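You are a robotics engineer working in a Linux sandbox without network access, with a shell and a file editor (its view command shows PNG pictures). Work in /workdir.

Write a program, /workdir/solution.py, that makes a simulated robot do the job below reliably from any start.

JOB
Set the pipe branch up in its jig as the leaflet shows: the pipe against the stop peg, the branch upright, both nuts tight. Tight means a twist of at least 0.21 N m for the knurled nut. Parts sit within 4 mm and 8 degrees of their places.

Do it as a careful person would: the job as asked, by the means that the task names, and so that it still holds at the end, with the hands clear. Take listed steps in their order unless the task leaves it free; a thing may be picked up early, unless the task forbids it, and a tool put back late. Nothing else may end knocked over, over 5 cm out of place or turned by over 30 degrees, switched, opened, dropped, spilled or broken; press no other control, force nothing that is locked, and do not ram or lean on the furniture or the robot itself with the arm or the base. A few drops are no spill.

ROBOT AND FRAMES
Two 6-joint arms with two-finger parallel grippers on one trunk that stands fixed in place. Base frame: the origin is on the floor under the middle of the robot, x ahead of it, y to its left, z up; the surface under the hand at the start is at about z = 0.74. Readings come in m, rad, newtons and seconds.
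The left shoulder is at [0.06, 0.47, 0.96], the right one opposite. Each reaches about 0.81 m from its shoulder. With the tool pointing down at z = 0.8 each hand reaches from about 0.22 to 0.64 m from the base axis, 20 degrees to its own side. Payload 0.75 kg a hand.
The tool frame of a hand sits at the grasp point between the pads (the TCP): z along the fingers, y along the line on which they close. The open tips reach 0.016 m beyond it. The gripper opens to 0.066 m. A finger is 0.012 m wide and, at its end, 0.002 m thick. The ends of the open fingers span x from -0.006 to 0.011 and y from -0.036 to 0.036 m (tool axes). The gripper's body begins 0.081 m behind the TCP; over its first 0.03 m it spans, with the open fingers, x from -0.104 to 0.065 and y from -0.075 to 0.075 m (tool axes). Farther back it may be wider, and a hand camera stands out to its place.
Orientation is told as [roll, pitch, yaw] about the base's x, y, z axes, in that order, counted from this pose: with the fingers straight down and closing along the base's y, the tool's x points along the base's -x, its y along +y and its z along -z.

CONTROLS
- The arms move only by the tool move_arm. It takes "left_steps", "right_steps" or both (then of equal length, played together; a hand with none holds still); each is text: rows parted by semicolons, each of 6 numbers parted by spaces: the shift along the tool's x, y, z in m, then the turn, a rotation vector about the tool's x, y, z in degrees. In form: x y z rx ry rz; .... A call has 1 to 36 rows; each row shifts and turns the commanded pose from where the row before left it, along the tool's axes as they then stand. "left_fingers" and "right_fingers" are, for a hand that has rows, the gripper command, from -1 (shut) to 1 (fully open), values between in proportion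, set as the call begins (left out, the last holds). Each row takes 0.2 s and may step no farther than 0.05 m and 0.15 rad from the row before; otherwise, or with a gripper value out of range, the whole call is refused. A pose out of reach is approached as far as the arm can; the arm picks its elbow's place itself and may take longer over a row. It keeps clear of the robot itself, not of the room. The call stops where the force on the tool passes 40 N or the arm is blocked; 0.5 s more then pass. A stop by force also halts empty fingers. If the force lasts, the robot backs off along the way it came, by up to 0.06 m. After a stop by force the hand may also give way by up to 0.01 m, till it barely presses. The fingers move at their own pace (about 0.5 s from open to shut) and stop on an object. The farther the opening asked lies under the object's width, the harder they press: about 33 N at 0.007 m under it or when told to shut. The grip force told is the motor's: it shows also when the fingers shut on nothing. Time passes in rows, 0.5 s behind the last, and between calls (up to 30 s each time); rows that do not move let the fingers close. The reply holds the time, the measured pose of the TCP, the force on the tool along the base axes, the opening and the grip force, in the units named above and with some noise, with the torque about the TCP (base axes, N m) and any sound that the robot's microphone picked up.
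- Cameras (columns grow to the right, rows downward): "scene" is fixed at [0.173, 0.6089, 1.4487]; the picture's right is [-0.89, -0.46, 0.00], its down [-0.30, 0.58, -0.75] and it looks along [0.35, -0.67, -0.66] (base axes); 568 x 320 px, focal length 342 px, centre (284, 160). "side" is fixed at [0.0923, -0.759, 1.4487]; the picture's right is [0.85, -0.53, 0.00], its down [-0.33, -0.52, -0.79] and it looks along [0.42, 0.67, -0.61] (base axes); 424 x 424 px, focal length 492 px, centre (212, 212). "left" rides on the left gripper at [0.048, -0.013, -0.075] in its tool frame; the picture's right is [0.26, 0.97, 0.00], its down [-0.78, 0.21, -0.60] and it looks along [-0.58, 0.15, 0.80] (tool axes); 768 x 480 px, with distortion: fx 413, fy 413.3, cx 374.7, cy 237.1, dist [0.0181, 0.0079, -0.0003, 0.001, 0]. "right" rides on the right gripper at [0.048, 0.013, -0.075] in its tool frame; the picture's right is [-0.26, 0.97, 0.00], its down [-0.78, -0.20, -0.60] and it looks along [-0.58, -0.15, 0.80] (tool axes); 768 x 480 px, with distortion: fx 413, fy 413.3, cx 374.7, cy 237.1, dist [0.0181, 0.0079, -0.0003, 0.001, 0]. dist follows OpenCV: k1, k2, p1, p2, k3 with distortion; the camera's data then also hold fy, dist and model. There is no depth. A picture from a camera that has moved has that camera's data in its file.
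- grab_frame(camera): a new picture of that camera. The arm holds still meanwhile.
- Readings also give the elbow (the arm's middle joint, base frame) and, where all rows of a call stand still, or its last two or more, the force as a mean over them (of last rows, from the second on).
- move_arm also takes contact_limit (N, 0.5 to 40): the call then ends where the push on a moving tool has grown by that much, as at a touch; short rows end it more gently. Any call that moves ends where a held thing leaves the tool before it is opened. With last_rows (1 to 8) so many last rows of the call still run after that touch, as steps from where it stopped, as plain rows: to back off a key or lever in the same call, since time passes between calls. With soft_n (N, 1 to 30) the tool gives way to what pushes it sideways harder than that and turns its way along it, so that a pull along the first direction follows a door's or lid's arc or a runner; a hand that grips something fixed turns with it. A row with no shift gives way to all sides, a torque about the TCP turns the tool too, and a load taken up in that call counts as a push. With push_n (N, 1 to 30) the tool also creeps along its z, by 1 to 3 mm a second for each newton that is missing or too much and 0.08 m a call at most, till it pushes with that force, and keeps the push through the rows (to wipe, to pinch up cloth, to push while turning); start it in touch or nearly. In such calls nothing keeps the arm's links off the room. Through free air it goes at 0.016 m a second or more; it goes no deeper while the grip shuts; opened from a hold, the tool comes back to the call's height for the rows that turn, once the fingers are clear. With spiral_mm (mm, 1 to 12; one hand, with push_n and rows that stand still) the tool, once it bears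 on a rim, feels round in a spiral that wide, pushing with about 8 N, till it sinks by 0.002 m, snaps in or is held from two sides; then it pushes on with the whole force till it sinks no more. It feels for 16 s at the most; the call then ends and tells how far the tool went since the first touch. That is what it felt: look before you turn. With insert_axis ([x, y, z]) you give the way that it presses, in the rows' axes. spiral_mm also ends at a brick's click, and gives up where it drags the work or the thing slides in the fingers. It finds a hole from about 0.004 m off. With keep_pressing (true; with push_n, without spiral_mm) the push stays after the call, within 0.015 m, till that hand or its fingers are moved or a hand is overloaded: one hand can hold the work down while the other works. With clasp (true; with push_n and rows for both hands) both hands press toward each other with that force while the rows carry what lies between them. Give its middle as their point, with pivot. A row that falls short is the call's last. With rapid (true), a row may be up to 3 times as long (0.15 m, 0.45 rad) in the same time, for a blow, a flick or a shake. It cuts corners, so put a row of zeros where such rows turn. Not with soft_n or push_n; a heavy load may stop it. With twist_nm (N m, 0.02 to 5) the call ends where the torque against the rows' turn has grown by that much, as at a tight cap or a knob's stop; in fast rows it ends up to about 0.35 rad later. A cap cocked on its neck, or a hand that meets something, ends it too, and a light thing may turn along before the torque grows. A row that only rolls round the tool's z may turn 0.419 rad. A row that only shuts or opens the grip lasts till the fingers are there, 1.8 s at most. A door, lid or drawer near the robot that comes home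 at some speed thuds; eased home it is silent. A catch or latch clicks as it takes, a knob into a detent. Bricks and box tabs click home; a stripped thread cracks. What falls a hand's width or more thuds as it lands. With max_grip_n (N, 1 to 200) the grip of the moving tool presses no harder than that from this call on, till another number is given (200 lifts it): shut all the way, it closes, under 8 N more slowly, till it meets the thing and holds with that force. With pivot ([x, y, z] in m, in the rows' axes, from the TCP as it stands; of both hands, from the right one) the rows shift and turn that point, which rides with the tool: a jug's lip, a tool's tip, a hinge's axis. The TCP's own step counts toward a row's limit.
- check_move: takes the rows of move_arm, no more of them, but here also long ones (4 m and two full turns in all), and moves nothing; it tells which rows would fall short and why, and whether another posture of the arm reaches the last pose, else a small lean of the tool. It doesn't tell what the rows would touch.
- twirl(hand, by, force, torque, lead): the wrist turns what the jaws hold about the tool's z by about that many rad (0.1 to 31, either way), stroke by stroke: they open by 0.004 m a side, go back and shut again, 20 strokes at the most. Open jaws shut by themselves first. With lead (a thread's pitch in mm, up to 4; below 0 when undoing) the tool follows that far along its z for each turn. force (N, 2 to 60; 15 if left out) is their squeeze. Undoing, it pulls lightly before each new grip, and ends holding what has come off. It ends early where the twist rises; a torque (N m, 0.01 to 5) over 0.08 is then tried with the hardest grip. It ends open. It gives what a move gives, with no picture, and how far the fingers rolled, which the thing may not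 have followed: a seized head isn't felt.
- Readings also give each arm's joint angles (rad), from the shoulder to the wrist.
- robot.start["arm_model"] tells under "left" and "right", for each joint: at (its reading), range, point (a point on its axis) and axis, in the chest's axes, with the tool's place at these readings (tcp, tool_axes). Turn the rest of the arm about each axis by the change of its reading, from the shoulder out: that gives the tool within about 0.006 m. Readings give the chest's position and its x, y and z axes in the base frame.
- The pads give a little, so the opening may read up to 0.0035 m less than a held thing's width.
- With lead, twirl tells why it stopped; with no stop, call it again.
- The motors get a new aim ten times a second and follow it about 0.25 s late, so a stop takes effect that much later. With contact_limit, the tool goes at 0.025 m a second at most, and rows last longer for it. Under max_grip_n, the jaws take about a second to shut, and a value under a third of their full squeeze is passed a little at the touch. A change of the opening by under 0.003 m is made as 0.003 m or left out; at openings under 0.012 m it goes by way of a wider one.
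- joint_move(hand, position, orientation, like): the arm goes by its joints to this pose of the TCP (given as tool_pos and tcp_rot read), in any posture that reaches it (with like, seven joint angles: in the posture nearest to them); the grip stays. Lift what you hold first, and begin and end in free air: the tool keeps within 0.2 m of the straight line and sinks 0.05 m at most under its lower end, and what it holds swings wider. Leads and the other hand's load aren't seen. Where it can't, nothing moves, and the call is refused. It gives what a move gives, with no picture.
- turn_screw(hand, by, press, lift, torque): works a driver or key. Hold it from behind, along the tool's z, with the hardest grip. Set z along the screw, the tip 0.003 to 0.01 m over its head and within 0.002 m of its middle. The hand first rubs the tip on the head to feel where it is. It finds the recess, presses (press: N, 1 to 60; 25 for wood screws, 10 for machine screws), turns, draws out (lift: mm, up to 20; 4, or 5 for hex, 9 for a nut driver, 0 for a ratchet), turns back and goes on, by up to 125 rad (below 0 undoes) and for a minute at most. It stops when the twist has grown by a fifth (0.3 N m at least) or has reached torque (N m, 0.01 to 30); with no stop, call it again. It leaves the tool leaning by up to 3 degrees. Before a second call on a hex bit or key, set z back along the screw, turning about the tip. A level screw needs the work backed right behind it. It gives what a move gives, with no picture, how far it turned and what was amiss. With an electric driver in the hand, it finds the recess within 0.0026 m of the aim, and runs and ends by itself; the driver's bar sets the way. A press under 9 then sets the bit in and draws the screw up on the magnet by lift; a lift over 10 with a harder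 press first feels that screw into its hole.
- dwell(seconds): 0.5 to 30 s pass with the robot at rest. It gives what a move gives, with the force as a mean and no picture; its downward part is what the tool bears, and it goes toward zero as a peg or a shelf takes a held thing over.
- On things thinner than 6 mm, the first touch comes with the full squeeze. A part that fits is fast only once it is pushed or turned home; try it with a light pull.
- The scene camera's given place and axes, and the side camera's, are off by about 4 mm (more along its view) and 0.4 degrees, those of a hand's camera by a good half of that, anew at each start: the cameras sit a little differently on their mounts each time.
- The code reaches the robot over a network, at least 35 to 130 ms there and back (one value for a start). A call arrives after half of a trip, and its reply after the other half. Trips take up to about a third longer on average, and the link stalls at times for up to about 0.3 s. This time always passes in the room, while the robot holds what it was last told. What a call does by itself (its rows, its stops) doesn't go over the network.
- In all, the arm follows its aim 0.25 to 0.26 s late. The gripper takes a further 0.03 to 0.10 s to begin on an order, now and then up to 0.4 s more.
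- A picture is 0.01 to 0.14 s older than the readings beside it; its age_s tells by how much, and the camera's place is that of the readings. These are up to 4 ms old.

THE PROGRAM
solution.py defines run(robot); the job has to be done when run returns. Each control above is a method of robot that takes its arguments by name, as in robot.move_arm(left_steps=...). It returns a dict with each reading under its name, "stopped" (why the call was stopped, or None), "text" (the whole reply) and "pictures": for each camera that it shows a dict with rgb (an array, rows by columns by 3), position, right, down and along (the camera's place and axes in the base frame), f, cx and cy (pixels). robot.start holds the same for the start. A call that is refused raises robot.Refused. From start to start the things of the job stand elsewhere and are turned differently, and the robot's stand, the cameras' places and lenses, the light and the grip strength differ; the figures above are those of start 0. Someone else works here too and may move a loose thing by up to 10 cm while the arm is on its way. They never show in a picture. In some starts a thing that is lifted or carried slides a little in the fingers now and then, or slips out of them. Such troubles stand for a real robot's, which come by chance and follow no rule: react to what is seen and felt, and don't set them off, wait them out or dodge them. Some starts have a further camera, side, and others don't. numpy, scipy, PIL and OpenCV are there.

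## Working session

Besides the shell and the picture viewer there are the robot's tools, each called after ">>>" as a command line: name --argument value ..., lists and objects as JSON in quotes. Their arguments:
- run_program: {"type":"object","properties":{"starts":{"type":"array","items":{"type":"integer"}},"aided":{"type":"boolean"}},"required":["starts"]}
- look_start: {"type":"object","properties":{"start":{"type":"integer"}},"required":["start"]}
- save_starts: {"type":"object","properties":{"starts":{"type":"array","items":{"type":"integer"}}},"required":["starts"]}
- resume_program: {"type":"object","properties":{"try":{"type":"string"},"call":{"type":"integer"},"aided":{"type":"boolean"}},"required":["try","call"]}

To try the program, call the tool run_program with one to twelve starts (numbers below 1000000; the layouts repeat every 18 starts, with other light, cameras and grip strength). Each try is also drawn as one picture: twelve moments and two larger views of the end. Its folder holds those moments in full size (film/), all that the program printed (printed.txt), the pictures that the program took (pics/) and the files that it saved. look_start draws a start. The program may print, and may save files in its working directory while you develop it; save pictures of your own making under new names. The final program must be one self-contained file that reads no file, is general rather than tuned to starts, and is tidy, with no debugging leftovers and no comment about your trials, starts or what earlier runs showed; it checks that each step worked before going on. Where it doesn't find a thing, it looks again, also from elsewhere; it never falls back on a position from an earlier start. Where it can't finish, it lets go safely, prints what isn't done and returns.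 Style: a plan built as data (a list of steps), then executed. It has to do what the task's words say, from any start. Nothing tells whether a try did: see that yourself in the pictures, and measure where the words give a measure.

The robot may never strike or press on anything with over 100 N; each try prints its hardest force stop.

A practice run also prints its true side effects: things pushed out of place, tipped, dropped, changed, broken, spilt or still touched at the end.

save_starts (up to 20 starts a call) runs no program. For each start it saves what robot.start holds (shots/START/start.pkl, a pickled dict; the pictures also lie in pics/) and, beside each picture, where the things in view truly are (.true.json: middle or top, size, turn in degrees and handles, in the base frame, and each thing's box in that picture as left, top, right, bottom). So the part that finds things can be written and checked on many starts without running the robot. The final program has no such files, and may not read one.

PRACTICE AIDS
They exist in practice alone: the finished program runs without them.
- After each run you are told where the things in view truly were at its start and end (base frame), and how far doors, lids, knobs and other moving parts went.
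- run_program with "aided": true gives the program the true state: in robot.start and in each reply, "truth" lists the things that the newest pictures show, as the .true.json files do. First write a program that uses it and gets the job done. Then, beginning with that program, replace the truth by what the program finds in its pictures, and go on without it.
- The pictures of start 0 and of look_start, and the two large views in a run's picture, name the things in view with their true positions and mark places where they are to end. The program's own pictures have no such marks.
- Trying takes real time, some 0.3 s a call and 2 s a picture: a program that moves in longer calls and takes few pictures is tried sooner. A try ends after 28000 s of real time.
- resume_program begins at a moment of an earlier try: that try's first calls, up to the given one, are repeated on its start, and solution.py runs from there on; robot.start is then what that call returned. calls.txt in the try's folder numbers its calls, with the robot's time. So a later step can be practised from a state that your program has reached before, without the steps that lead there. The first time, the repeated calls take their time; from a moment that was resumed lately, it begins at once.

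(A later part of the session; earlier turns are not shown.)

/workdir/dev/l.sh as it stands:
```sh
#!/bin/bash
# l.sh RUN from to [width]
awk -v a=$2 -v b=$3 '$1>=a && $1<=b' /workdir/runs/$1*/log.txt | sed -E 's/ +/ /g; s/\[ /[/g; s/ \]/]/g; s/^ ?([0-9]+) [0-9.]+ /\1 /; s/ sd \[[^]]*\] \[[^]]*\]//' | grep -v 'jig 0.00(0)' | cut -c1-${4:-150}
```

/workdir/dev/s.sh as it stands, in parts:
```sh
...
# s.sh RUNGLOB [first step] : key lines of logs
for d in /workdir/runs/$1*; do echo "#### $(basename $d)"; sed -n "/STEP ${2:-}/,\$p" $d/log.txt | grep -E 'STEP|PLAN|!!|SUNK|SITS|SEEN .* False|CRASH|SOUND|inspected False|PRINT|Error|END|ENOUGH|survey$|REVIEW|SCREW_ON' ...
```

```bash
cd /workdir; dev/l.sh 036_start35 150 262 190 | grep -v 'jig 0'
```

```text
150 inch (1 0 0 -1 -3 2)>(0 0 0 2 -4 5) [0.4 -129.5 68.] tilt38 roll0 lag [1.3 -5. 12.3] F [-2.1 3.4 0.4] w 14.7
150 crept 0.2 0.8
150 SINK
151 inch (0 3 0 0 0 0)>(2 0 2 -2 -7 2) [-0.3 -130.8 68.1] tilt38 roll0 lag [0.9 -4. 10.2] F [1.7 -1.7 0.5] w 14.7
152 inch (-2 3 0 2 3 -4)>(0 0 3 -3 -5 3) [-0.1 -130.8 67.5] tilt38 roll0 lag [1. -2.2 8.5] F [0.6 -1.8 3.8] w 14.7
153 inch (-2 3 0 3 5 -4)>(0 0 -1 -2 3 0) [0. -130.4 67.6] tilt38 roll1 lag [1.1 -0.9 5.9] F [-2.5 4.1 3.2] w 14.7
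154 inch (-1 3 0 2 4 -2)>(0 0 -2 2 6 -2) [-0.3 -130. 67.7] tilt38 roll1 lag [1.5 -0.2 3.4] F [1. -3.3 5.7] w 14.7
155 inch (-2 0 0 2 1 -3)>(0 2 -2 0 1 -3) [-0.2 -130. 67.] tilt38 roll1 lag [2.2 0.6 3.3] F [-2.5 2.9 4.7] w 14.7
156 inch (-1 3 0 1 1 -2)>(-2 4 2 5 4 -7) [-0.6 -127.9 62.8] tilt37 roll1 lag [2.3 -0.4 5.1] F [2.9 -3.2 1.6] w 14.7
157 inch (0 7 1 -2 -7 2)>(0 1 3 -2 -7 2) [-0.4 -128.1 61.7] tilt37 roll1 lag [2.1 -0.4 3.1] F [0.5 -3. 1.4] w 15.0
158 inch (0 7 1 -2 -7 2)>(0 11 -1 -1 -7 3) [-0.7 -127.9 55.3] tilt37 roll1 lag [2.4 -0.6 5.3] F [-1. 1.3 1.9] w 15.0
159 inch (0 3 0 -1 -3 1)>(0 3 0 0 -2 0) [-0.8 -127.8 53.5] tilt37 roll1 lag [2.5 -0.9 4.8] F [-1.9 2.4 3.8] w 15.0
160 inch (0 3 0 -1 -3 1)>(0 0 0 0 0 0) [-0.8 -127.8 53.5] tilt37 roll1 lag [2.4 -0.8 2.7] F [-4. 5.2 4.8] w 15.0
161 inch (0 3 0 -1 -3 1)>(0 0 -2 0 -2 0) [-0.4 -128.6 54.5] tilt37 roll1 lag [2.3 -0.5 0.8] F [-4.8 5.2 6.3] w 15.0
161 SUNK [-0.9 0.9 0.3] Fz 6.3
162 [162] stop peg 0.67(127) step [1.2 -0.5 -0.1] [-0.5 -1.2 -0.] -> [0.9 -128.5 2.] h-14.8 l1.0
162 load True [0.9 -128.5 2.] h-14.8 l1.0 | truth stop peg [-1. -128. 33.] err [1.4 -0.2 -0.] yaw -97.0 tilt 2
162 LET_GO
163 inch (-0 -5 -0 -0 -0 -0)>(0 -1 4 -2 -1 1) [-0. -128.1 53.1] tilt37 roll1 lag [2.4 -1. 4.] F [-4.7 4.6 6.1] w 15.0
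164 fingers 0.03 grip 0.0 -> [0.5 -127.6 53.] tilt37 roll0 lag [2.6 -0.7 3.9] F [-0.9 0.5 0.1] w 30.0
165 glide to [-12.5 -114.9 76.9] tilt37 roll0 -> [-12.5 -114.2 74.9] tilt37 roll1 lag [2.6 -7.3 39.3] F [4.9 -7.8 -2.] w 30.0
166 glide to [-25.6 -101.8 108.9] tilt37 roll1 -> [-25.7 -101.6 108.4] tilt37 roll1 lag [1.3 -4.4 34.9] F [3.7 -6. -1.5] w 30.0
167 [167] stop peg 0.64(90) step [1. -1.4 -0.1] [0.4 1.6 0.] -> [0.5 -129. 1.] h-14.9 l0.8
167 SITS True [0.5 -129. 1.] h-14.9 l0.8 | truth stop peg [0. -129. 33.] err [0.8 -0.3 -1.] yaw -97.0 tilt 0
167 ===== STEP 3 pipe (real 292 s, cpu 48 s)
167 inspect pipe [-32.6 -285.2 21.2] h178.3 l0.0
168 go left [-223. 432. 351.9] tilt0 roll0 -> [-223.2 430.9 351.9] tilt0 roll0 lag [-3.2 1.2 3.6] F [2.7 -0.6 2.2] w 30.0 q [-0.3 -30.1 110.3 0.2 102.1 1.5]
169 go right [-134. -248.4 235.8] tilt8 roll0 -> [-134. -250.2 234.6] tilt8 roll-0 lag [2.8 5.9 5.8] F [-3.1 -3.2 -0.8] w 65.7 q [46.4 2.8 101.7 -7.3 71.4 58.2]
171 go right [-101.9 -367.9 235.8] tilt8 roll0 -> [-101.8 -368.1 236.6] tilt8 roll-0 lag [-0.3 -0.6 9.2] F [4.5 1.5 1.1] w 65.7 q [22. -5.7 111.3 4.8 68.2 -39.3]
172 [170] pipe 0.71(178) step [3. -0. -6.] [0.4 -1.5 0.1] -> [-31.2 -284.6 19.3] h-0.0 l1.0
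172 [172] pipe 0.64(216) step [-2.2 0.1 4.6] [-0.3 1. -0.2] -> [-33.5 -284.2 23.3] h-0.2 l0.4
172 [170] pipe 0.70(178) step [2.6 -0.4 -4.5] [0.3 -1. 0.2] -> [-31.7 -284.4 20.] h-0.0 l0.8
172 [172] pipe 0.64(215) step [-1.7 -0. 3.8] [-0.3 0.8 -0.2] -> [-33.5 -284.2 23.3] h-0.2 l0.4
172 inspected True [-33.5 -284.2 23.3] h-0.2 l0.4 | truth drilled pipe [-34. -284. 24.] err [0.5 -0.2 -0.7] yaw 0.0 tilt 0
172 PLAN right final c11.7 w42 [-21.5 -284.3 23.3] tilt24 roll10 > [-0. -13.1 57.9] tilt25 roll10 goal [0. -1.1 57.9] h-90.0 l0.0
172 PICK
173 go right [5.2 -295.2 87.1] tilt24 roll10 -> [4. -296.3 88.1] tilt24 roll10 lag [5.5 1.8 5.2] F [-7.2 -2. -0.1] w 55.5 q [20. 44.3 68.5 15.8 85.9 15.2]
174 [174] pipe 0.64(291) step [-0.8 0.3 0.7] [0.7 -0.3 -0.1] -> [-33.9 -284. 23.9] h-0.3 l0.5
175 glide to [-10.7 -289.1 51.3] tilt24 roll10 -> [-9.1 -288.4 51.9] tilt24 roll10 lag [-0.6 2. 2.3] F [0.9 1.3 1.4] w 55.5
176 [176] pipe 0.58(350) step [-0.4 -0. 0.4] [-0.3 0.3 0.1] -> [-34.3 -284. 24.2] h-0.2 l0.1
177 hover 6 over [-22.3 -284.1 24.2] tilt24 roll10 -> [-18.8 -282.8 30.7] tilt24 roll10 lag [-0.4 2.1 1.6] F [1.8 0. 1.3] w 55.5 miss 1 1 1 -3 3 0
178 inch (1 11 0 -3 3 0)>(4 12 3 -3 -4 0) [-22. -282.8 24.3] tilt24 roll10 lag [0.5 1.5 2.9] F [2. 0.2 1.8] w 55.5
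179 inch (-2 1 0 0 3 -0)>(0 0 4 0 0 0) [-23.3 -283.3 23.6] tilt24 roll10 lag [1.1 0.8 3.2] F [2.1 0.7 1.6] w 55.5
180 inch (-2 0 0 -0 -1 -1)>(0 0 1 0 0 -2) [-23.7 -283.4 23.5] tilt24 roll10 lag [2.3 0.2 3.6] F [0.1 0.7 1.6] w 55.5
181 inch (-2 0 0 -0 -2 -1)>(-2 2 0 0 4 -1) [-24.3 -284.5 22.9] tilt25 roll10 lag [3.5 0.4 4.2] F [-3.1 -0.9 0.9] w 55.5
182 inch (-1 0 0 1 -5 -0)>(0 1 0 0 -2 -4) [-24.2 -284.5 22.3] tilt25 roll10 lag [4.2 0.7 4.5] F [-3.1 -1.3 1.8] w 55.5
182 crept 0.9 -2.2
183 fingers 0 grip 31.0 -> [-24.2 -284.3 22.7] tilt25 roll10 lag [4.3 0.2 4.4] F [-6.9 -1.8 3.1] w 42.9
184 glide to [-24.2 -284.3 62.7] tilt25 roll10 -> [-21.4 -285.9 64.2] tilt24 roll10 lag [10.4 4.3 31.1] F [0.7 0. -7.2] w 42.9
185 [185] pipe 0.74(309) step [0. -0.2 0.7] [0.7 0.7 -0.1] -> [-31.6 -286.9 66.5] h0.1 l0.4
185 load True [-31.6 -286.9 66.5] h0.1 l0.4 | truth drilled pipe [-31. -287. 66.] err [-0.6 0.1 0.5] yaw 0.0 tilt 1
185 INSERT
185 BRING
186 go right [0.5 -6.2 84.5] tilt24 roll9 -> [-1.3 -8.3 80.1] tilt24 roll9 lag [5.2 9.3 21.7] F [-6.2 -6.8 -3.4] w 42.9 q [48. 53.6 51.9 9.9 52.7 132.1]
187 [187] pipe 0.74(309) step [-0.1 0. 0.2] [0.2 -0.2 0.] -> [-1.3 1. 82.2] h-90.0 l0.4
187 load True [-1.3 1. 82.2] h-90.0 l0.4 | truth drilled pipe [-1. -0. 82.] err [-0.3 1. 0.2] yaw -90.0 tilt 1
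188 hover 12 over [0.5 -11.3 54.3] tilt24 roll9 -> [2.4 -5. 64.1] tilt26 roll10 lag [1.2 5.8 14.] F [1.2 0.9 -3.4] w 42.9 miss -6 -8 5 3 15 -7
189 [189] pipe 0.75(308) step [0.2 0. 0.1] [0.1 -0.5 -0.1] -> [2. 5.3 67.] h-90.3 l1.5
189 load True [2. 5.3 67.] h-90.3 l1.5 | truth drilled pipe [2. 5. 67.] err [-0. 0.3 -0.] yaw -90.0 tilt 1
190 inch (-7 0 0 12 20 -15)>(-1 -3 13 11 5 -16) [-1. -6.8 61.1] tilt25 roll10 lag [4.1 3.3 16.] F [-2.7 -2.2 -3.5] w 42.9
191 inch (-6 0 0 4 4 -2)>(-5 0 0 3 9 -3) [-0.1 -9.4 60.5] tilt24 roll9 lag [5. 3.8 16.7] F [-3.8 -3.7 -3.1] w 42.9
192 inch (-3 4 0 2 -4 -5)>(0 2 0 2 -2 -2) [-0.3 -9.2 59.5] tilt25 roll9 lag [6.2 3. 14.7] F [-2.2 -1.6 -1.8] w 42.9
193 inch (-3 3 0 2 -2 -6)>(-2 0 0 3 -1 -7) [0.6 -9.4 59.7] tilt25 roll9 lag [6.8 1.8 13.4] F [-1.7 0.5 -2.2] w 42.9
194 inch (-2 3 0 2 -0 -4)>(0 2 0 4 -2 -7) [0.2 -8.9 58.7] tilt25 roll9 lag [7.3 0.6 12.2] F [-6.2 -4.4 -0.6] w 42.9
195 inch (-3 1 0 2 2 -5)>(-2 0 0 7 0 -12) [0.5 -8.8 59.] tilt25 roll9 lag [8.6 -0.9 11.5] F [-3.1 1.2 0.1] w 42.9
195 crept 1.7 4.7
195 SINK
196 inch (-2 3 0 2 2 -4)>(0 0 0 3 -4 -7) [0.8 -7.9 59.4] tilt25 roll10 lag [8.8 -2.3 9.6] F [-6. -1. 1.2] w 42.9
197 inch (-3 3 0 2 5 -5)>(-2 3 -3 0 9 -5) [0.6 -9.5 57.9] tilt25 roll9 lag [9.4 -3.8 7.4] F [-7.8 -3.6 1.7] w 42.9
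198 inch (-2 3 0 1 1 -3)>(0 0 -2 0 -2 0) [1.3 -8.8 58.8] tilt25 roll10 lag [9.5 -4.9 5.4] F [-4.4 2. 2.9] w 42.9
199 inch (-2 3 0 1 4 -3)>(0 0 2 6 -3 -5) [0.8 -8.1 58.5] tilt25 roll9 lag [8.9 -6.6 3.3] F [-4.5 1.4 5.1] w 42.9
200 inch (-3 3 0 1 5 -5)>(0 0 0 1 0 -2) [0.7 -8. 58.6] tilt25 roll9 lag [9.2 -8.6 1.] F [1.1 8.1 7.3] w 42.9
200 SUNK [-0.2 3. 3.5] Fz 7.3
201 [201] pipe 0.72(309) step [0. 0. -0.2] [0.2 -0.7 -0.1] -> [-0. 1.5 61.3] h-88.3 l0.4
201 load True [-0. 1.5 61.3] h-88.3 l0.4 | truth drilled pipe [0. 1. 61.] err [-0. 0.5 0.3] yaw -88.0 tilt 0
202 glide to [0.7 -8.5 75.2] tilt25 roll9 -> [0.3 -11. 65.2] tilt24 roll9 lag [10.9 10.4 66.2] F [4.3 6.8 -8.6] w 42.9
203 glide to [0.7 -8.5 75.2] tilt25 roll9 -> [-0.3 -10.5 64.9] tilt24 roll9 lag [8.7 9.6 61.3] F [8.8 9.1 -8.] w 42.9
204 glide to [0.7 -8.5 75.2] tilt25 roll9 -> [-1.7 -11.6 62.9] tilt24 roll8 lag [9.3 11. 63.6] F [4.7 6. -8.5] w 42.9
204 !! insert: the right arm cannot lift its load
204 FREE_HAND
205 fingers None grip 31.0 -> [-1.2 -11.1 64.6] tilt24 roll8 lag [9. 10.8 62.6] F [3.6 4.3 -8.4] w 42.9
206 glide to [-1.2 -11.1 94.6] tilt24 roll8 -> [-6.6 -12.9 69.6] tilt22 roll7 lag [12.9 9.5 80.7] F [6.9 10.8 -11.4] w 42.9
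207 glide to [-1.2 -11.1 94.6] tilt24 roll8 -> [-7.3 -13. 71.8] tilt22 roll7 lag [14.1 8.5 77.4] F [4.3 5.3 -9.1] w 42.9
208 glide to [-1.2 -11.1 94.6] tilt24 roll8 -> [-5.7 -13.4 71.3] tilt22 roll7 lag [11.8 7.5 74.] F [13.8 18.3 -9.7] w 42.9
209 glide to [-5.7 -13.4 101.3] tilt22 roll7 -> [-6.6 -16.5 89.4] tilt21 roll6 lag [9.8 8.5 66.5] F [2.5 1.9 -8.9] w 42.9
210 glide to [-5.7 -13.4 101.3] tilt22 roll7 -> [-5.8 -15.8 90.9] tilt21 roll7 lag [6.7 7.6 60.2] F [5.7 5.5 -8.2] w 42.9
210 SET_DOWN
210 BRING
211 STOPPED stopped in row 10 (right hand): the arm was blocked; the commanded pose is now the measured one
212 settle -> [-16.5 -26.8 76.6] tilt18 roll4 lag [6. 6.2 31.6] F [-2. -2. -4.] w 42.9
212 !! go: the right arm was stopped: stopped in row 10 (right hand): the arm was blocked; the commanded pose is now the measured one
212 !! bring: the right arm was stopped: stopped in row 10 (right hand): the arm was blocked; the commanded pose is now the measured one
212 !! set_down: the right arm was stopped: stopped in row 10 (right hand): the arm was blocked; the commanded pose is now the measured one
212 SINK
213 inch (-0 26 0 7 -49 -16)>(0 2 -2 2 -40 -7) [-10.5 -21.1 78.5] tilt20 roll6 lag [4.9 5.4 17.] F [-5.3 -4.9 -2.4] w 42.9
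214 inch (-0 3 0 5 -19 -16)>(0 5 -2 7 -12 -23) [-9.7 -18.8 77.] tilt21 roll6 lag [5.9 5.9 18.3] F [-6.5 -6.6 -3.2] w 42.9
215 inch (-2 4 0 5 -11 -18)>(0 3 -2 5 -17 -21) [-7.7 -15.9 77.1] tilt22 roll7 lag [5.3 4. 16.7] F [-7.1 -7.4 -2.8] w 42.9
216 inch (-3 3 0 5 2 -19)>(-1 2 0 3 1 -10) [-7.9 -16.3 75.9] tilt22 roll7 lag [5. 3.7 15.4] F [-3.8 -3.3 -1.6] w 42.9
217 inch (-3 3 0 5 1 -19)>(-2 0 0 2 -7 -18) [-6.1 -15.9 76.5] tilt22 roll8 lag [4.1 2.1 13.4] F [1.8 1.3 -0.8] w 42.9
218 inch (-2 3 0 5 6 -18)>(-4 0 0 12 2 -14) [-5.9 -16.3 76.8] tilt22 roll7 lag [2.7 1.7 11.2] F [-4. -2.4 -0.8] w 42.9
219 inch (-1 3 0 5 5 -19)>(-3 0 -1 9 2 -16) [-5.6 -16.5 77.4] tilt23 roll7 lag [1.3 1.6 8.8] F [-0.4 0.3 2.1] w 42.9
220 inch (-1 3 0 5 4 -19)>(-2 0 0 4 3 -5) [-5.5 -17.2 77.3] tilt22 roll7 lag [0.3 1.4 6.6] F [-0.9 -1. 2.2] w 42.9
221 inch (-0 3 0 5 2 -19)>(-2 0 0 1 0 -9) [-4.7 -17.9 77.4] tilt23 roll7 lag [-1. 1.6 4.6] F [1.2 1. 3.2] w 42.9
222 inch (1 3 0 4 2 -17)>(-1 2 -6 11 13 -34) [-6.6 -17.6 77.9] tilt22 roll7 lag [-1.5 2.1 2.1] F [-2.9 -5.5 3.7] w 42.9
223 inch (-1 3 0 6 -3 -21)>(0 1 0 5 -4 -32) [-6.8 -16.6 77.7] tilt23 roll8 lag [-0.8 1.2 0.9] F [1.9 0.8 7.1] w 42.9
223 SUNK [8.3 9.9 56.9] Fz 7.1
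223 LET_GO
224 inch (-0 -5 -0 -0 -0 -0)>(0 0 0 2 0 0) [-7. -16.3 77.8] tilt23 roll8 lag [-0.3 1.7 4.] F [-2. -4.2 4.1] w 42.9
225 fingers 0.066 grip 0.4 -> [-5.9 -18. 77.7] tilt23 roll8 lag [-0.9 2.9 4.2] F [-0.7 -1.9 -1.3] w 66.0
226 glide to [-7.9 -29.3 105.4] tilt23 roll8 -> [-8.1 -28.8 105.8] tilt23 roll8 lag [3.9 1.9 32.6] F [5.1 7.1 -1.6] w 66.0
227 glide to [-10.2 -40.3 143.4] tilt23 roll8 -> [-9. -40.8 144.3] tilt23 roll8 lag [2.4 -0.2 30.9] F [4.9 6.4 -0.3] w 66.0
227 inspect pipe [-9. -6.5 80.2] h-81.0 l2.2
228 go right [-128.7 -31.9 286.9] tilt12 roll0 -> [-128.2 -32.1 288.2] tilt12 roll0 lag [-3.1 -2.8 30.1] F [1.5 1.3 -2.] w 66.0 q [62.1 38.2 37.4 -8.1 95.1 40.4]
230 go right [-44.6 -108.3 294.8] tilt8 roll0 -> [-44.2 -108.8 291.3] tilt8 roll0 lag [-0.1 -0.2 10.] F [0.6 0.9 1.] w 66.0 q [46. 38.9 35.1 4.3 99.9 -33.6]
231 [229] pipe 0.55(198) step [1. 2.7 -2.3] [-0.6 -0.4 -0.6] -> [2.7 -9.7 75.5] h-82.7 l17.3
231 [231] pipe 0.50(179) step [0.9 4. -1.3] [-0.3 -2.7 -3.2] -> [5.4 -9.7 72.6] h-85.2 l18.0
231 [229] pipe 0.62(188) step [-0.6 0.6 -0.7] [-2.7 0.1 0.1] -> [5.3 -9.2 71.8] h-86.0 l40.3
231 [231] pipe 0.53(177) step [0.9 0.2 1.2] [-1.6 -0.2 -0.5] -> [5.9 -9.4 72.1] h-86.3 l41.5
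231 inspected True [5.9 -9.4 72.1] h-86.3 l41.5 | truth drilled pipe [6. -8. 72.] err [-0.1 -1.4 0.1] yaw -85.0 tilt 41
231 PLAN left final c13.8 w42 [5.9 -9.4 72.1] tilt29 roll-11 > [0. -1.1 57.9] tilt37 roll30 goal [0. -1.1 57.9] h-90.0 l0.0
231 PICK
232 go right [-214.7 -508.2 352.1] tilt0 roll-0 -> [-214.3 -507.8 354.7] tilt0 roll-0 lag [-3.8 -1.8 1.5] F [3.4 1.1 2.8] w 66.0 q [1. -29.6 109.6 -0.7 100. 1.2]
233 go left [15.5 23.3 133.3] tilt29 roll-11 -> [14.5 24.3 130.1] tilt29 roll-11 lag [3.3 -5.6 11.1] F [-5.5 3.5 0.6] w 55.8 q [33.9 48.1 53.2 29.1 74.1 -55.]
234 [234] pipe 0.73(224) step [-1.1 0.1 0.1] [0.2 0.1 -0.1] -> [5.9 -8.4 72.] h-86.4 l41.3
235 glide to [10. 5.6 98.2] tilt29 roll-11 -> [10.7 6.9 97.4] tilt29 roll-11 lag [2.2 -6.2 9.1] F [-4.7 4.3 1.2] w 55.8
236 [236] pipe 0.73(263) step [-0.2 -0. 0.1] [0.1 0. -0.] -> [5.9 -8.2 72.] h-86.5 l41.1
237 hover 6 over [5.9 -8.2 72.] tilt29 roll-11 -> [7.4 -9.1 79.6] tilt29 roll-10 lag [2.4 -5.3 7.6] F [-5.5 4.2 0.9] w 55.8 miss -2 2 3 8 -2 -2
238 inch (0 10 0 0 0 0)>(1 7 0 5 -9 -1) [7.5 -10.5 76.] tilt29 roll-10 lag [1.1 -2.8 5.2] F [-1.6 2.2 1.2] w 55.8
239 inch (-2 5 0 2 8 0)>(0 8 -1 5 9 -6) [4.7 -9.9 71.7] tilt29 roll-11 lag [2.7 -1.9 6.8] F [-4.8 3.9 0.3] w 55.8
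240 inch (-3 0 0 0 2 -3)>(-1 4 -2 0 3 0) [4.5 -9.1 69.9] tilt29 roll-11 lag [3.3 -1.2 7.8] F [-6.2 4.6 0.6] w 55.8
241 inch (-2 0 0 0 1 -1)>(-4 0 -2 0 0 0) [6.7 -7.8 70.5] tilt29 roll-11 lag [3.2 -0.9 7.8] F [-5.7 3.7 1.2] w 55.8
241 crept 1.1 -1.6
242 fingers 0 grip 31.0 -> [6.5 -7.9 70.1] tilt29 roll-11 lag [3.2 -1.2 8.2] F [1. 0.3 3.4] w 42.9
243 glide to [6.5 -7.9 110.1] tilt29 roll-11 -> [4. -2.7 81.5] tilt28 roll-13 lag [10.2 -8.5 78.4] F [8.5 -5.6 -10.5] w 42.9
244 glide to [6.5 -7.9 110.1] tilt29 roll-11 -> [4.2 -3.1 82.8] tilt28 roll-13 lag [8.2 -9.3 73.3] F [10.4 -8.7 -10.2] w 42.9
245 glide to [6.5 -7.9 110.1] tilt29 roll-11 -> [3.4 -2.6 81.9] tilt28 roll-13 lag [7.9 -10.4 73.6] F [9.6 -6.6 -9.5] w 42.9
245 !! pick: the left arm cannot lift its load
245 FREE_HAND
246 fingers None grip 30.9 -> [3.6 -2.7 82.5] tilt28 roll-13 lag [7.9 -9.8 72.8] F [10.8 -6.8 -10.] w 42.9
247 glide to [3.6 -2.7 112.5] tilt28 roll-13 -> [1.6 -0.1 91.7] tilt27 roll-14 lag [7.8 -8.2 70.] F [6.3 -4.7 -9.9] w 42.9
248 glide to [3.6 -2.7 112.5] tilt28 roll-13 -> [2. -0.9 96.] tilt27 roll-13 lag [6.3 -8.6 66.3] F [12.8 -9.7 -8.3] w 42.9
249 glide to [3.6 -2.7 112.5] tilt28 roll-13 -> [1. -0.3 93.9] tilt27 roll-13 lag [7.9 -7.6 64.3] F [9.8 -7.5 -8.9] w 42.9
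250 glide to [1. -0.3 123.9] tilt27 roll-13 -> [-0.6 3.4 102.5] tilt26 roll-14 lag [8.2 -6.9 70.4] F [6.4 -4.9 -9.8] w 42.9
251 glide to [1. -0.3 123.9] tilt27 roll-13 -> [0.5 1.5 111.8] tilt26 roll-14 lag [6. -6.4 61.4] F [4.6 -4.3 -8.] w 42.9
252 glide to [1. -0.3 123.9] tilt27 roll-13 -> [0.1 2.3 108.4] tilt26 roll-14 lag [5.7 -6.2 60.6] F [13.9 -10. -6.5] w 42.9
252 SINK
254 inch (0 82 0 3 -25 -20)>(0 -4 12 3 -30 -25) [3.4 -0. 107.5] tilt27 roll-13 lag [2.7 -3.7 13.7] F [-2.6 3. -3.7] w 42.9
255 inch (0 3 0 1 -11 -19)>(0 11 -7 0 -1 -12) [3.9 -0.4 103.2] tilt27 roll-13 lag [3.5 -4.8 15.8] F [-7. 4.2 -4.] w 42.9
256 inch (0 4 0 1 -7 -17)>(0 -2 2 0 -11 -18) [5.7 -1.4 103.9] tilt27 roll-12 lag [2.5 -4.4 14.1] F [0.1 0.6 -2.8] w 42.9
257 inch (0 3 0 0 0 0)>(0 2 2 0 -5 0) [6.1 -1.5 102.1] tilt27 roll-12 lag [1.6 -3.9 12.4] F [-0.5 0.4 -3.4] w 42.9
258 inch (1 3 0 -0 1 -15)>(0 0 0 2 -2 -19) [6.3 -2. 102.3] tilt27 roll-11 lag [1.3 -3.7 11.3] F [0.3 -0.8 -3.4] w 42.9
259 inch (0 3 0 -0 3 -16)>(0 10 0 3 5 -14) [4.2 -1.2 96.5] tilt27 roll-12 lag [2.2 -4. 14.3] F [-0.7 -0.3 -2.7] w 42.9
260 inch (0 3 0 0 0 0)>(0 0 0 -3 -1 -1) [4.7 -0.8 96.2] tilt27 roll-11 lag [1.8 -4. 12.9] F [-2.7 1.7 -3.2] w 42.9
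261 inch (0 3 0 0 0 0)>(0 9 -2 2 5 0) [3. -0.2 91.6] tilt27 roll-12 lag [2.6 -4.5 15.3] F [-7.4 6.1 -3.6] w 42.9
262 inch (-0 3 0 1 -3 -11)>(0 4 -3 0 0 -9) [3.2 -0.3 90.2] tilt27 roll-12 lag [2.5 -4.3 14.6] F [-6.3 4.6 -3.3] w 42.9
```

```bash
cd /workdir; grep -h -B3 'STOPPED.*held thing' runs/0{28,29,3}*/log.txt 2>/dev/null | grep -v 'jig 0' | sed -E 's/ +/ /g' | cut -c1-150 | head -70; echo; grep -H 'PLAN.*final.*w22' runs/0{29,33,35,36}*/log.txt | sed -E 's/ +/ /g; s/.*runs\///; s/\/log.txt//; s/.* > \[ ?/ /; s/ goal.*//' | awk '{print int($1/5+100.5)*5-500}' | sort -n | uniq -c
```

```text
 720 1211.8 inch (-2 0 0 -7 4 6)>(0 0 0 -25 5 24) [-31.4 372.6 12.6] tilt29 roll-1 lag [ 4.5 -0.5 4.6] F [-2. -0.8 2.3] w 43.9
 720 1211.8 crept 1.1 -1.5
 721 1213.4 fingers 0 -> [-31.2 372.7 12.9] tilt29 roll-1 lag [ 4.4 -0.5 4.5] F [-0.5 0.6 0.7] w 28.2
 722 1215.5 STOPPED stopped in row 7 (left hand): the held thing left the tool; the commanded pose is now the measured one
--
 391 588.2 load True [ 25. 308. 37.3] h-0.1 l1.0 | truth knurled nut [ 25. 308. 45.] err [ 0.1 -0. 0.4] yaw 137.0 tilt 1
 391 588.2 SET_DOWN
 391 588.2 BRING
 392 592.8 STOPPED stopped in row 19 (left hand): the held thing left the tool; the commanded pose is now the measured one
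--
 546 1038.6 load False [-186.7 202.1 38.9] h-0.4 l0.5 | truth knurled nut [-187. 202. 8.] err [ 0.3 0.1 39. ] yaw 145.0 tilt 0
 546 1038.6 !! pick: the nut is not to be seen in the fingers
 546 1038.6 FREE_HAND
 547 1040.8 STOPPED stopped in row 1 (left hand): the held thing left the tool; the commanded pose is now the measured one
--
 464 701.0 load True [-194.3 55.5 40.3] h-0.5 l0.7 | truth knurled nut [-194. 56. 48.] err [-0.3 -0.4 0.3] yaw 134.0 tilt 0
 464 701.0 INSERT
 464 701.0 BRING
 465 703.3 STOPPED stopped in row 5 (right hand): the held thing left the tool; the commanded pose is now the measured one
--
 171 262.6 inch (-3 11 0 -1 3 5)>(-2 11 9 -2 -8 5) [-113.5 -132.5 14.2] tilt22 roll0 lag [ 1.9 -0.4 2.9] F [-1.6 -1.5 1.6] w 37.7
 171 262.6 crept 0.2 -0.7
 172 264.3 fingers 0 grip 33.2 -> [-114. -133. 14.] tilt23 roll0 lag [2.3 0.4 2.7] F [-1.7 -1.3 1.9] w 23.5
 173 266.9 STOPPED stopped in row 8 (right hand): the held thing left the tool; the commanded pose is now the measured one
--
 201 310.5 inch (3 1 0 -1 4 3)>(0 0 0 0 6 0) [-136.5 -159.1 14.8] tilt7 roll0 lag [1.1 2.1 2.3] F [-2.1 -1.3 1.1] w 37.7
 201 310.5 crept 1.0 0.1
 202 312.1 fingers 0 grip 33.2 -> [-137.4 -160. 14.3] tilt6 roll0 lag [1.9 2.5 2.4] F [-1.4 -0.9 0.7] w 23.5
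 203 314.9 STOPPED stopped in row 8 (right hand): the held thing left the tool; the commanded pose is now the measured one
--
 343 518.8 inch (0 11 0 0 0 0)>(0 7 21 -2 -17 0) [-161.4 99.8 40.3] tilt0 roll-0 lag [0.7 3. 5.7] F [-2.2 -3.1 1.2] w 29.6
 343 518.8 crept 0.9 -1.4
 344 520.4 fingers 0 grip 33.3 -> [-161.6 99.4 39.4] tilt0 roll-0 lag [0.9 3.3 6.3] F [-3.4 -7.8 1.2] w 15.0
 345 522.9 STOPPED stopped in row 9 (right hand): the held thing left the tool; the commanded pose is now the measured one
--
 529 780.1 inch (2 0 0 0 3 1)>(0 1 0 0 4 4) [ 23.9 -253.5 8.3] tilt8 roll-0 lag [2.7 0.5 4. ] F [-2.2 0.1 1.3] w 36.0
 529 780.1 crept 1.1 -1.2
 530 781.7 fingers 0 grip 33.3 -> [ 24.3 -253.3 8.3] tilt8 roll-0 lag [2.7 0.6 4.1] F [-0.2 0.5 5.8] w 21.4
 531 783.8 STOPPED stopped in row 8 (right hand): the held thing left the tool; the commanded pose is now the measured one
--
 396 618.8 load True [ 50.8 -438.1 41.3] h-10.7 l0.3 | truth clamp strap [ 50. -438. 44.] err [ 0.7 -0.1 2.1] yaw -101.0 tilt 0
 396 618.8 SET_DOWN
 396 618.8 BRING
 397 621.6 STOPPED stopped in row 7 (right hand): the held thing left the tool; the commanded pose is now the measured one
--
 299 490.3 inch (-2 1 0 1 8 -1)>(0 0 0 0 6 -4) [ 132.6 -217.4 11.9] tilt37 roll1 lag [3.6 1.7 9.2] F [-6.4 -2. 2.3] w 35.8
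 299 490.3 crept 0.9 0.4
 300 491.9 fingers 0 grip 33.1 -> [ 132.7 -217.2 12.1] tilt37 roll1 lag [3.6 1.6 9.3] F [-1.2 0.1 3.4] w 21.1
 301 494.9 STOPPED stopped in row 9 (right hand): the held thing left the tool; the commanded pose is now the measured one

     23 10
     25 25
      1 40
      3 55grep: runs/033*/log.txt: No such file or directory
```

```bash
cd /workdir; python dev/ov.py 036_start38 452 458 473 477 -z >/dev/null 2>&1; ls -la v/a.png; cat dev/ov.py | head -40
```

```text
-rw-r--r-- 1 agent agent 1601885 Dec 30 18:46 v/a.png
"""ov.py RUN n1 n2 ... : overlays of fits on pictures -> v/a.png ; option -z zooms on the last fit"""
import sys,pickle,glob,cv2,numpy as np
a=sys.argv[1:];z='-z' in a;raw='-r' in a;a=[x for x in a if x[0]!='-']
d=glob.glob(f'/workdir/runs/{a[0]}*')[0];M=pickle.load(open(d+'/marks.pkl','rb'))
ims=[]
G=[int(l.split()[0]) for l in open(d+'/calls.txt') if 'grab_frame' in l]
F=sorted([f for f in glob.glob(d+'/pics/*.png') if '/000_' not in f],key=lambda f:int(f.split('/')[-1].split('_')[0]))
FILE=dict(zip(G[::-1],F[::-1]))
for n in map(int,a[1:]):
    im=cv2.imread(FILE[n]);last={}
    for m in M:
        if m[0]==n: last[m[2]]=m
    x0=y0=0;s=1.0;w,h=768,480
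    if z and last:
        ms=[m for m in last.values() if len(m[5])]
        c=(ms[-1][5].min(0)+ms[-1][5].max(0))/2 if ms else np.array([384,240]);s=2.0;w,h=384,240
        x0=int(np.clip(c[0]-w/2,0,768-w));y0=int(np.clip(c[1]-h/2,0,480-h))
    im=cv2.resize(im[y0:y0+h,x0:x0+w],None,fx=s,fy=s,interpolation=cv2.INTER_CUBIC)
    im=(255*(im/255.)**.65).astype(np.uint8)
    for k,m in enumerate(last.values()):
        col=[(0,255,255),(0,255,0),(255,0,255),(255,255,0)][k%4]
        if not raw:
            for u,v in m[5]: cv2.circle(im,(int(((u-x0+.5)*s-.5)*16),int(((v-y0+.5)*s-.5)*16)),12,col,-1,cv2.LINE_AA,4)
        cv2.putText(im,f'{m[2]} {m[3]:.2f}({m[4]})',(60,16+16*k),0,.5,col,1)
    cv2.putText(im,str(n),(3,16),0,.55,(255,255,255),1);ims.append(im)
c=1 if len(ims)==1 else 2 if len(ims)<=6 else 3
while len(ims)%c: ims.append(ims[0]*0)
o=np.vstack([np.hstack(ims[i:i+c]) for i in range(0,len(ims),c)])
if c==3: o=cv2.resize(o,None,fx=2/3,fy=2/3,interpolation=cv2.INTER_AREA)
cv2.imwrite('/workdir/v/a.png',o)
```

View /workdir/v/a.png

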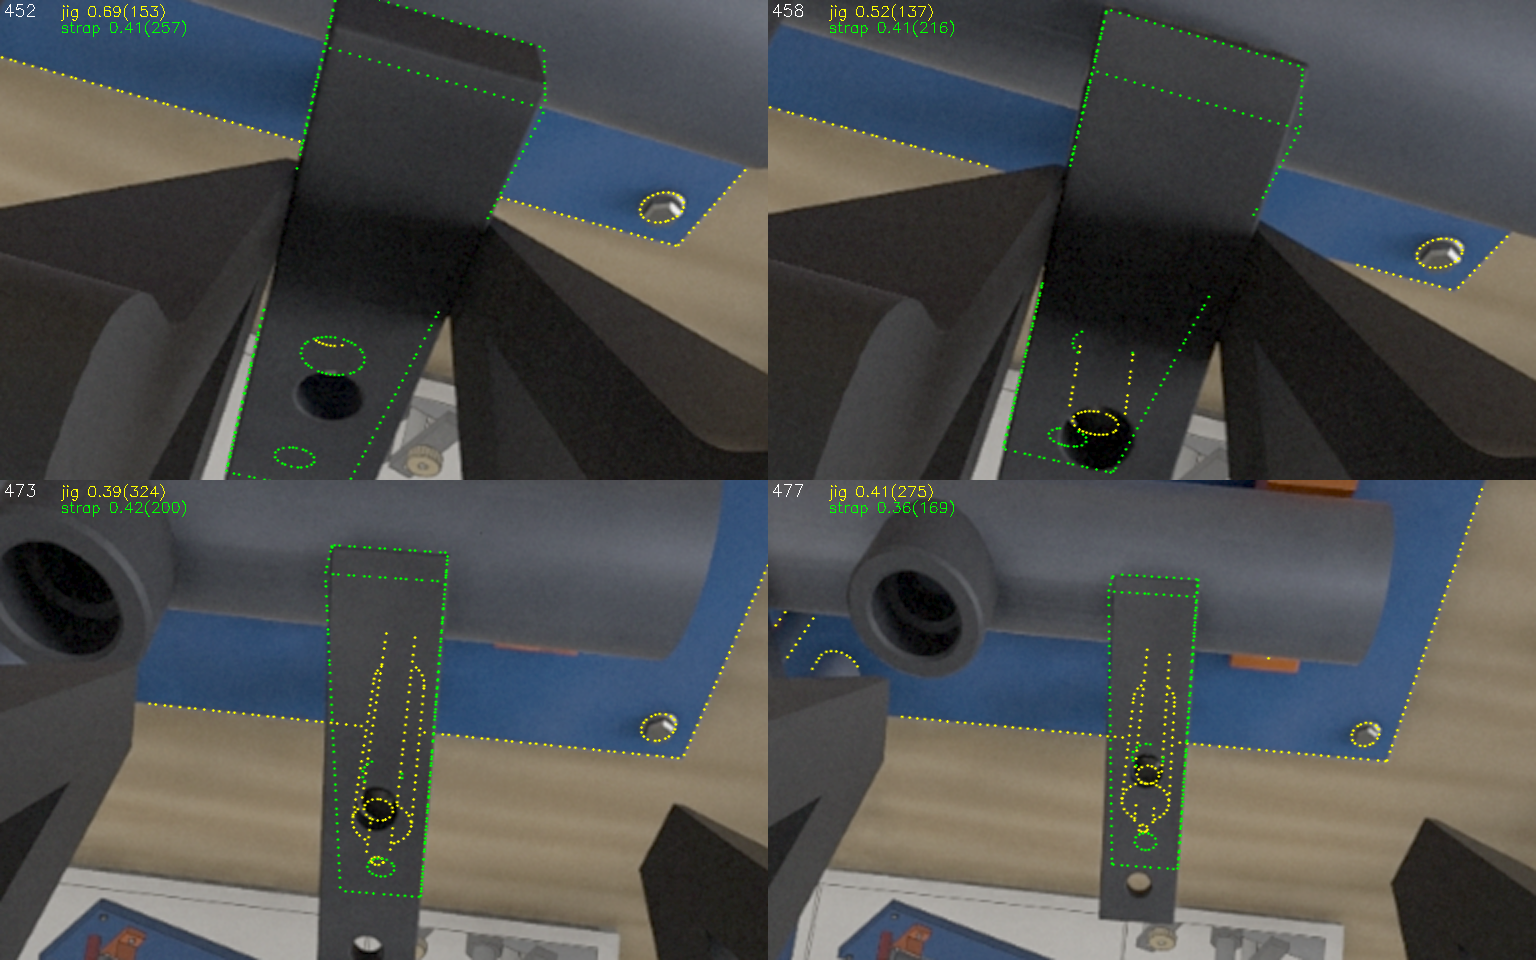

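```bash
cd /workdir; ls dev; head -30 dev/t18.py; ls runs/036_start38 runs/036_start38/pics | head -30; cat runs/036_start38/pics/$(ls runs/036_start38/pics | grep json | sed -n 20p) | head -c 700
```

```text
built.py
dbg.py
e1.py
e2.py
e3.py
e4.py
e5.py
e6.py
e7.py
e8.py
e9.py
ed.py
fitfinger.py
fitfinger2.py
geo.py
inspects.pkl
jigfits.pkl
jl.py
kfit.py
kin.py
l.sh
lib.py
logged.py
mask.py
mk.py
mont.py
ov.py
pm.py
refit.py
s.sh
shapefit.py
sinks.py
src_028
src_029
src_034
src_036
src_036pre
st.py
sv.py
t1.py
t10.py
t11.py
t12.py
t13.py
t14.py
t15.py
t16.py
t17.py
t18.py
t19.py
t2.py
t20.py
t21.py
t22.py
t23.py
t24.py
t25.py
t26.py
t27.py
t28.py
t3.py
t4.py
t5.py
t6.py
t7.py
t8.py
t9.py
"""t18.py kind layouts… : the chain of transfers on the true layouts"""
from t8 import *
def shelf(b): return Ground(SHELF_TOP * (CELLS[..., 0] < b.base.value[0, 3] + SHELF_FRONT))
def HH(arm,a,kind): return 't%.0f r%.0f s%.0f'%(180-lean(a)/DEG,np.arcsin(a[2,1])/DEG,76-1e3*reserve(arm.joints_for(a),kind.mass))
def chain(b,p,step):
    txt=''
    for _ in range(5):
        start=b.surroundings(p,[]);t=b.choose(p,step,start,[])
        if not t: return 99,txt+' NONE'
        if not txt: cost=t.cost
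        txt+=' [%s c%.0f w%.0f %s > %s%s]'%(t.arm.name[0],t.cost,t.width*1e3,HH(t.arm,p.at@t.grip,p.kind),HH(t.arm,t.goal@t.grip,p.kind),'' if t.final else ' L%.0f'%(lean(t.goal)/DEG))
        if t.final: return cost,txt
        p.guess.value=t.goal
    return 99,txt+' LOOP'
if __name__=='__main__':
  keep=Ground.of_views
  for n in map(int,sys.argv[2:]):
    Ground.of_views=keep
    b,P=bench(n);Ground.of_views=lambda *a,**k:Ground.of_bodies([]);b.jig=b.jig.plus(shelf(b))
    for step in PLAN:
        c=[(k,at) for k,at in P if K[k] is step.kind];o=[]
        for k,at in c:
            p=Part(step.kind,step.place,b.belief);p.guess.value=at
            o.append((*(chain(b,p,step) if k in sys.argv[1].split(',') else (0,'')),at))
        for x in o:
            if x[1]: print(n,step.name,x[1],flush=True)
        at=min(o,key=lambda x:x[0])[2];P=[x for x in P if x[1] is not at]
        b.clutter=b.clutter.without((step.kind.shape,at))
        p.guess.value=step.place;b.parts[step.name]=p;b.fitted.append(p);b.chart()
runs/036_start38:
calls.txt
film
film.png
leads.pkl
log.txt
marks.pkl
pics
printed.txt
solution.py
state0.pkl
state1.pkl
state2.pkl
state3.pkl
state4.pkl
state5.pkl
state6.pkl

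runs/036_start38/pics:
000_left.json
000_left.png
000_right.json
000_right.png
000_scene.json
000_scene.png
000_side.json
000_side.png
008_right.json
008_right.png
010_right.json
{"position": [0.4545, -0.4159, 0.9882], "right": [-0.4811, 0.8767, -0.001], "down": [0.6192, 0.3406, 0.7074], "along": [0.6205, 0.3398, -0.7068], "f": 413.0, "cx": 374.7, "cy": 237.1, "fy": 413.3, "dist": [0.0181, 0.0079, -0.0003, 0.001, 0], "model": "radial", "age_s": 0.096}
```

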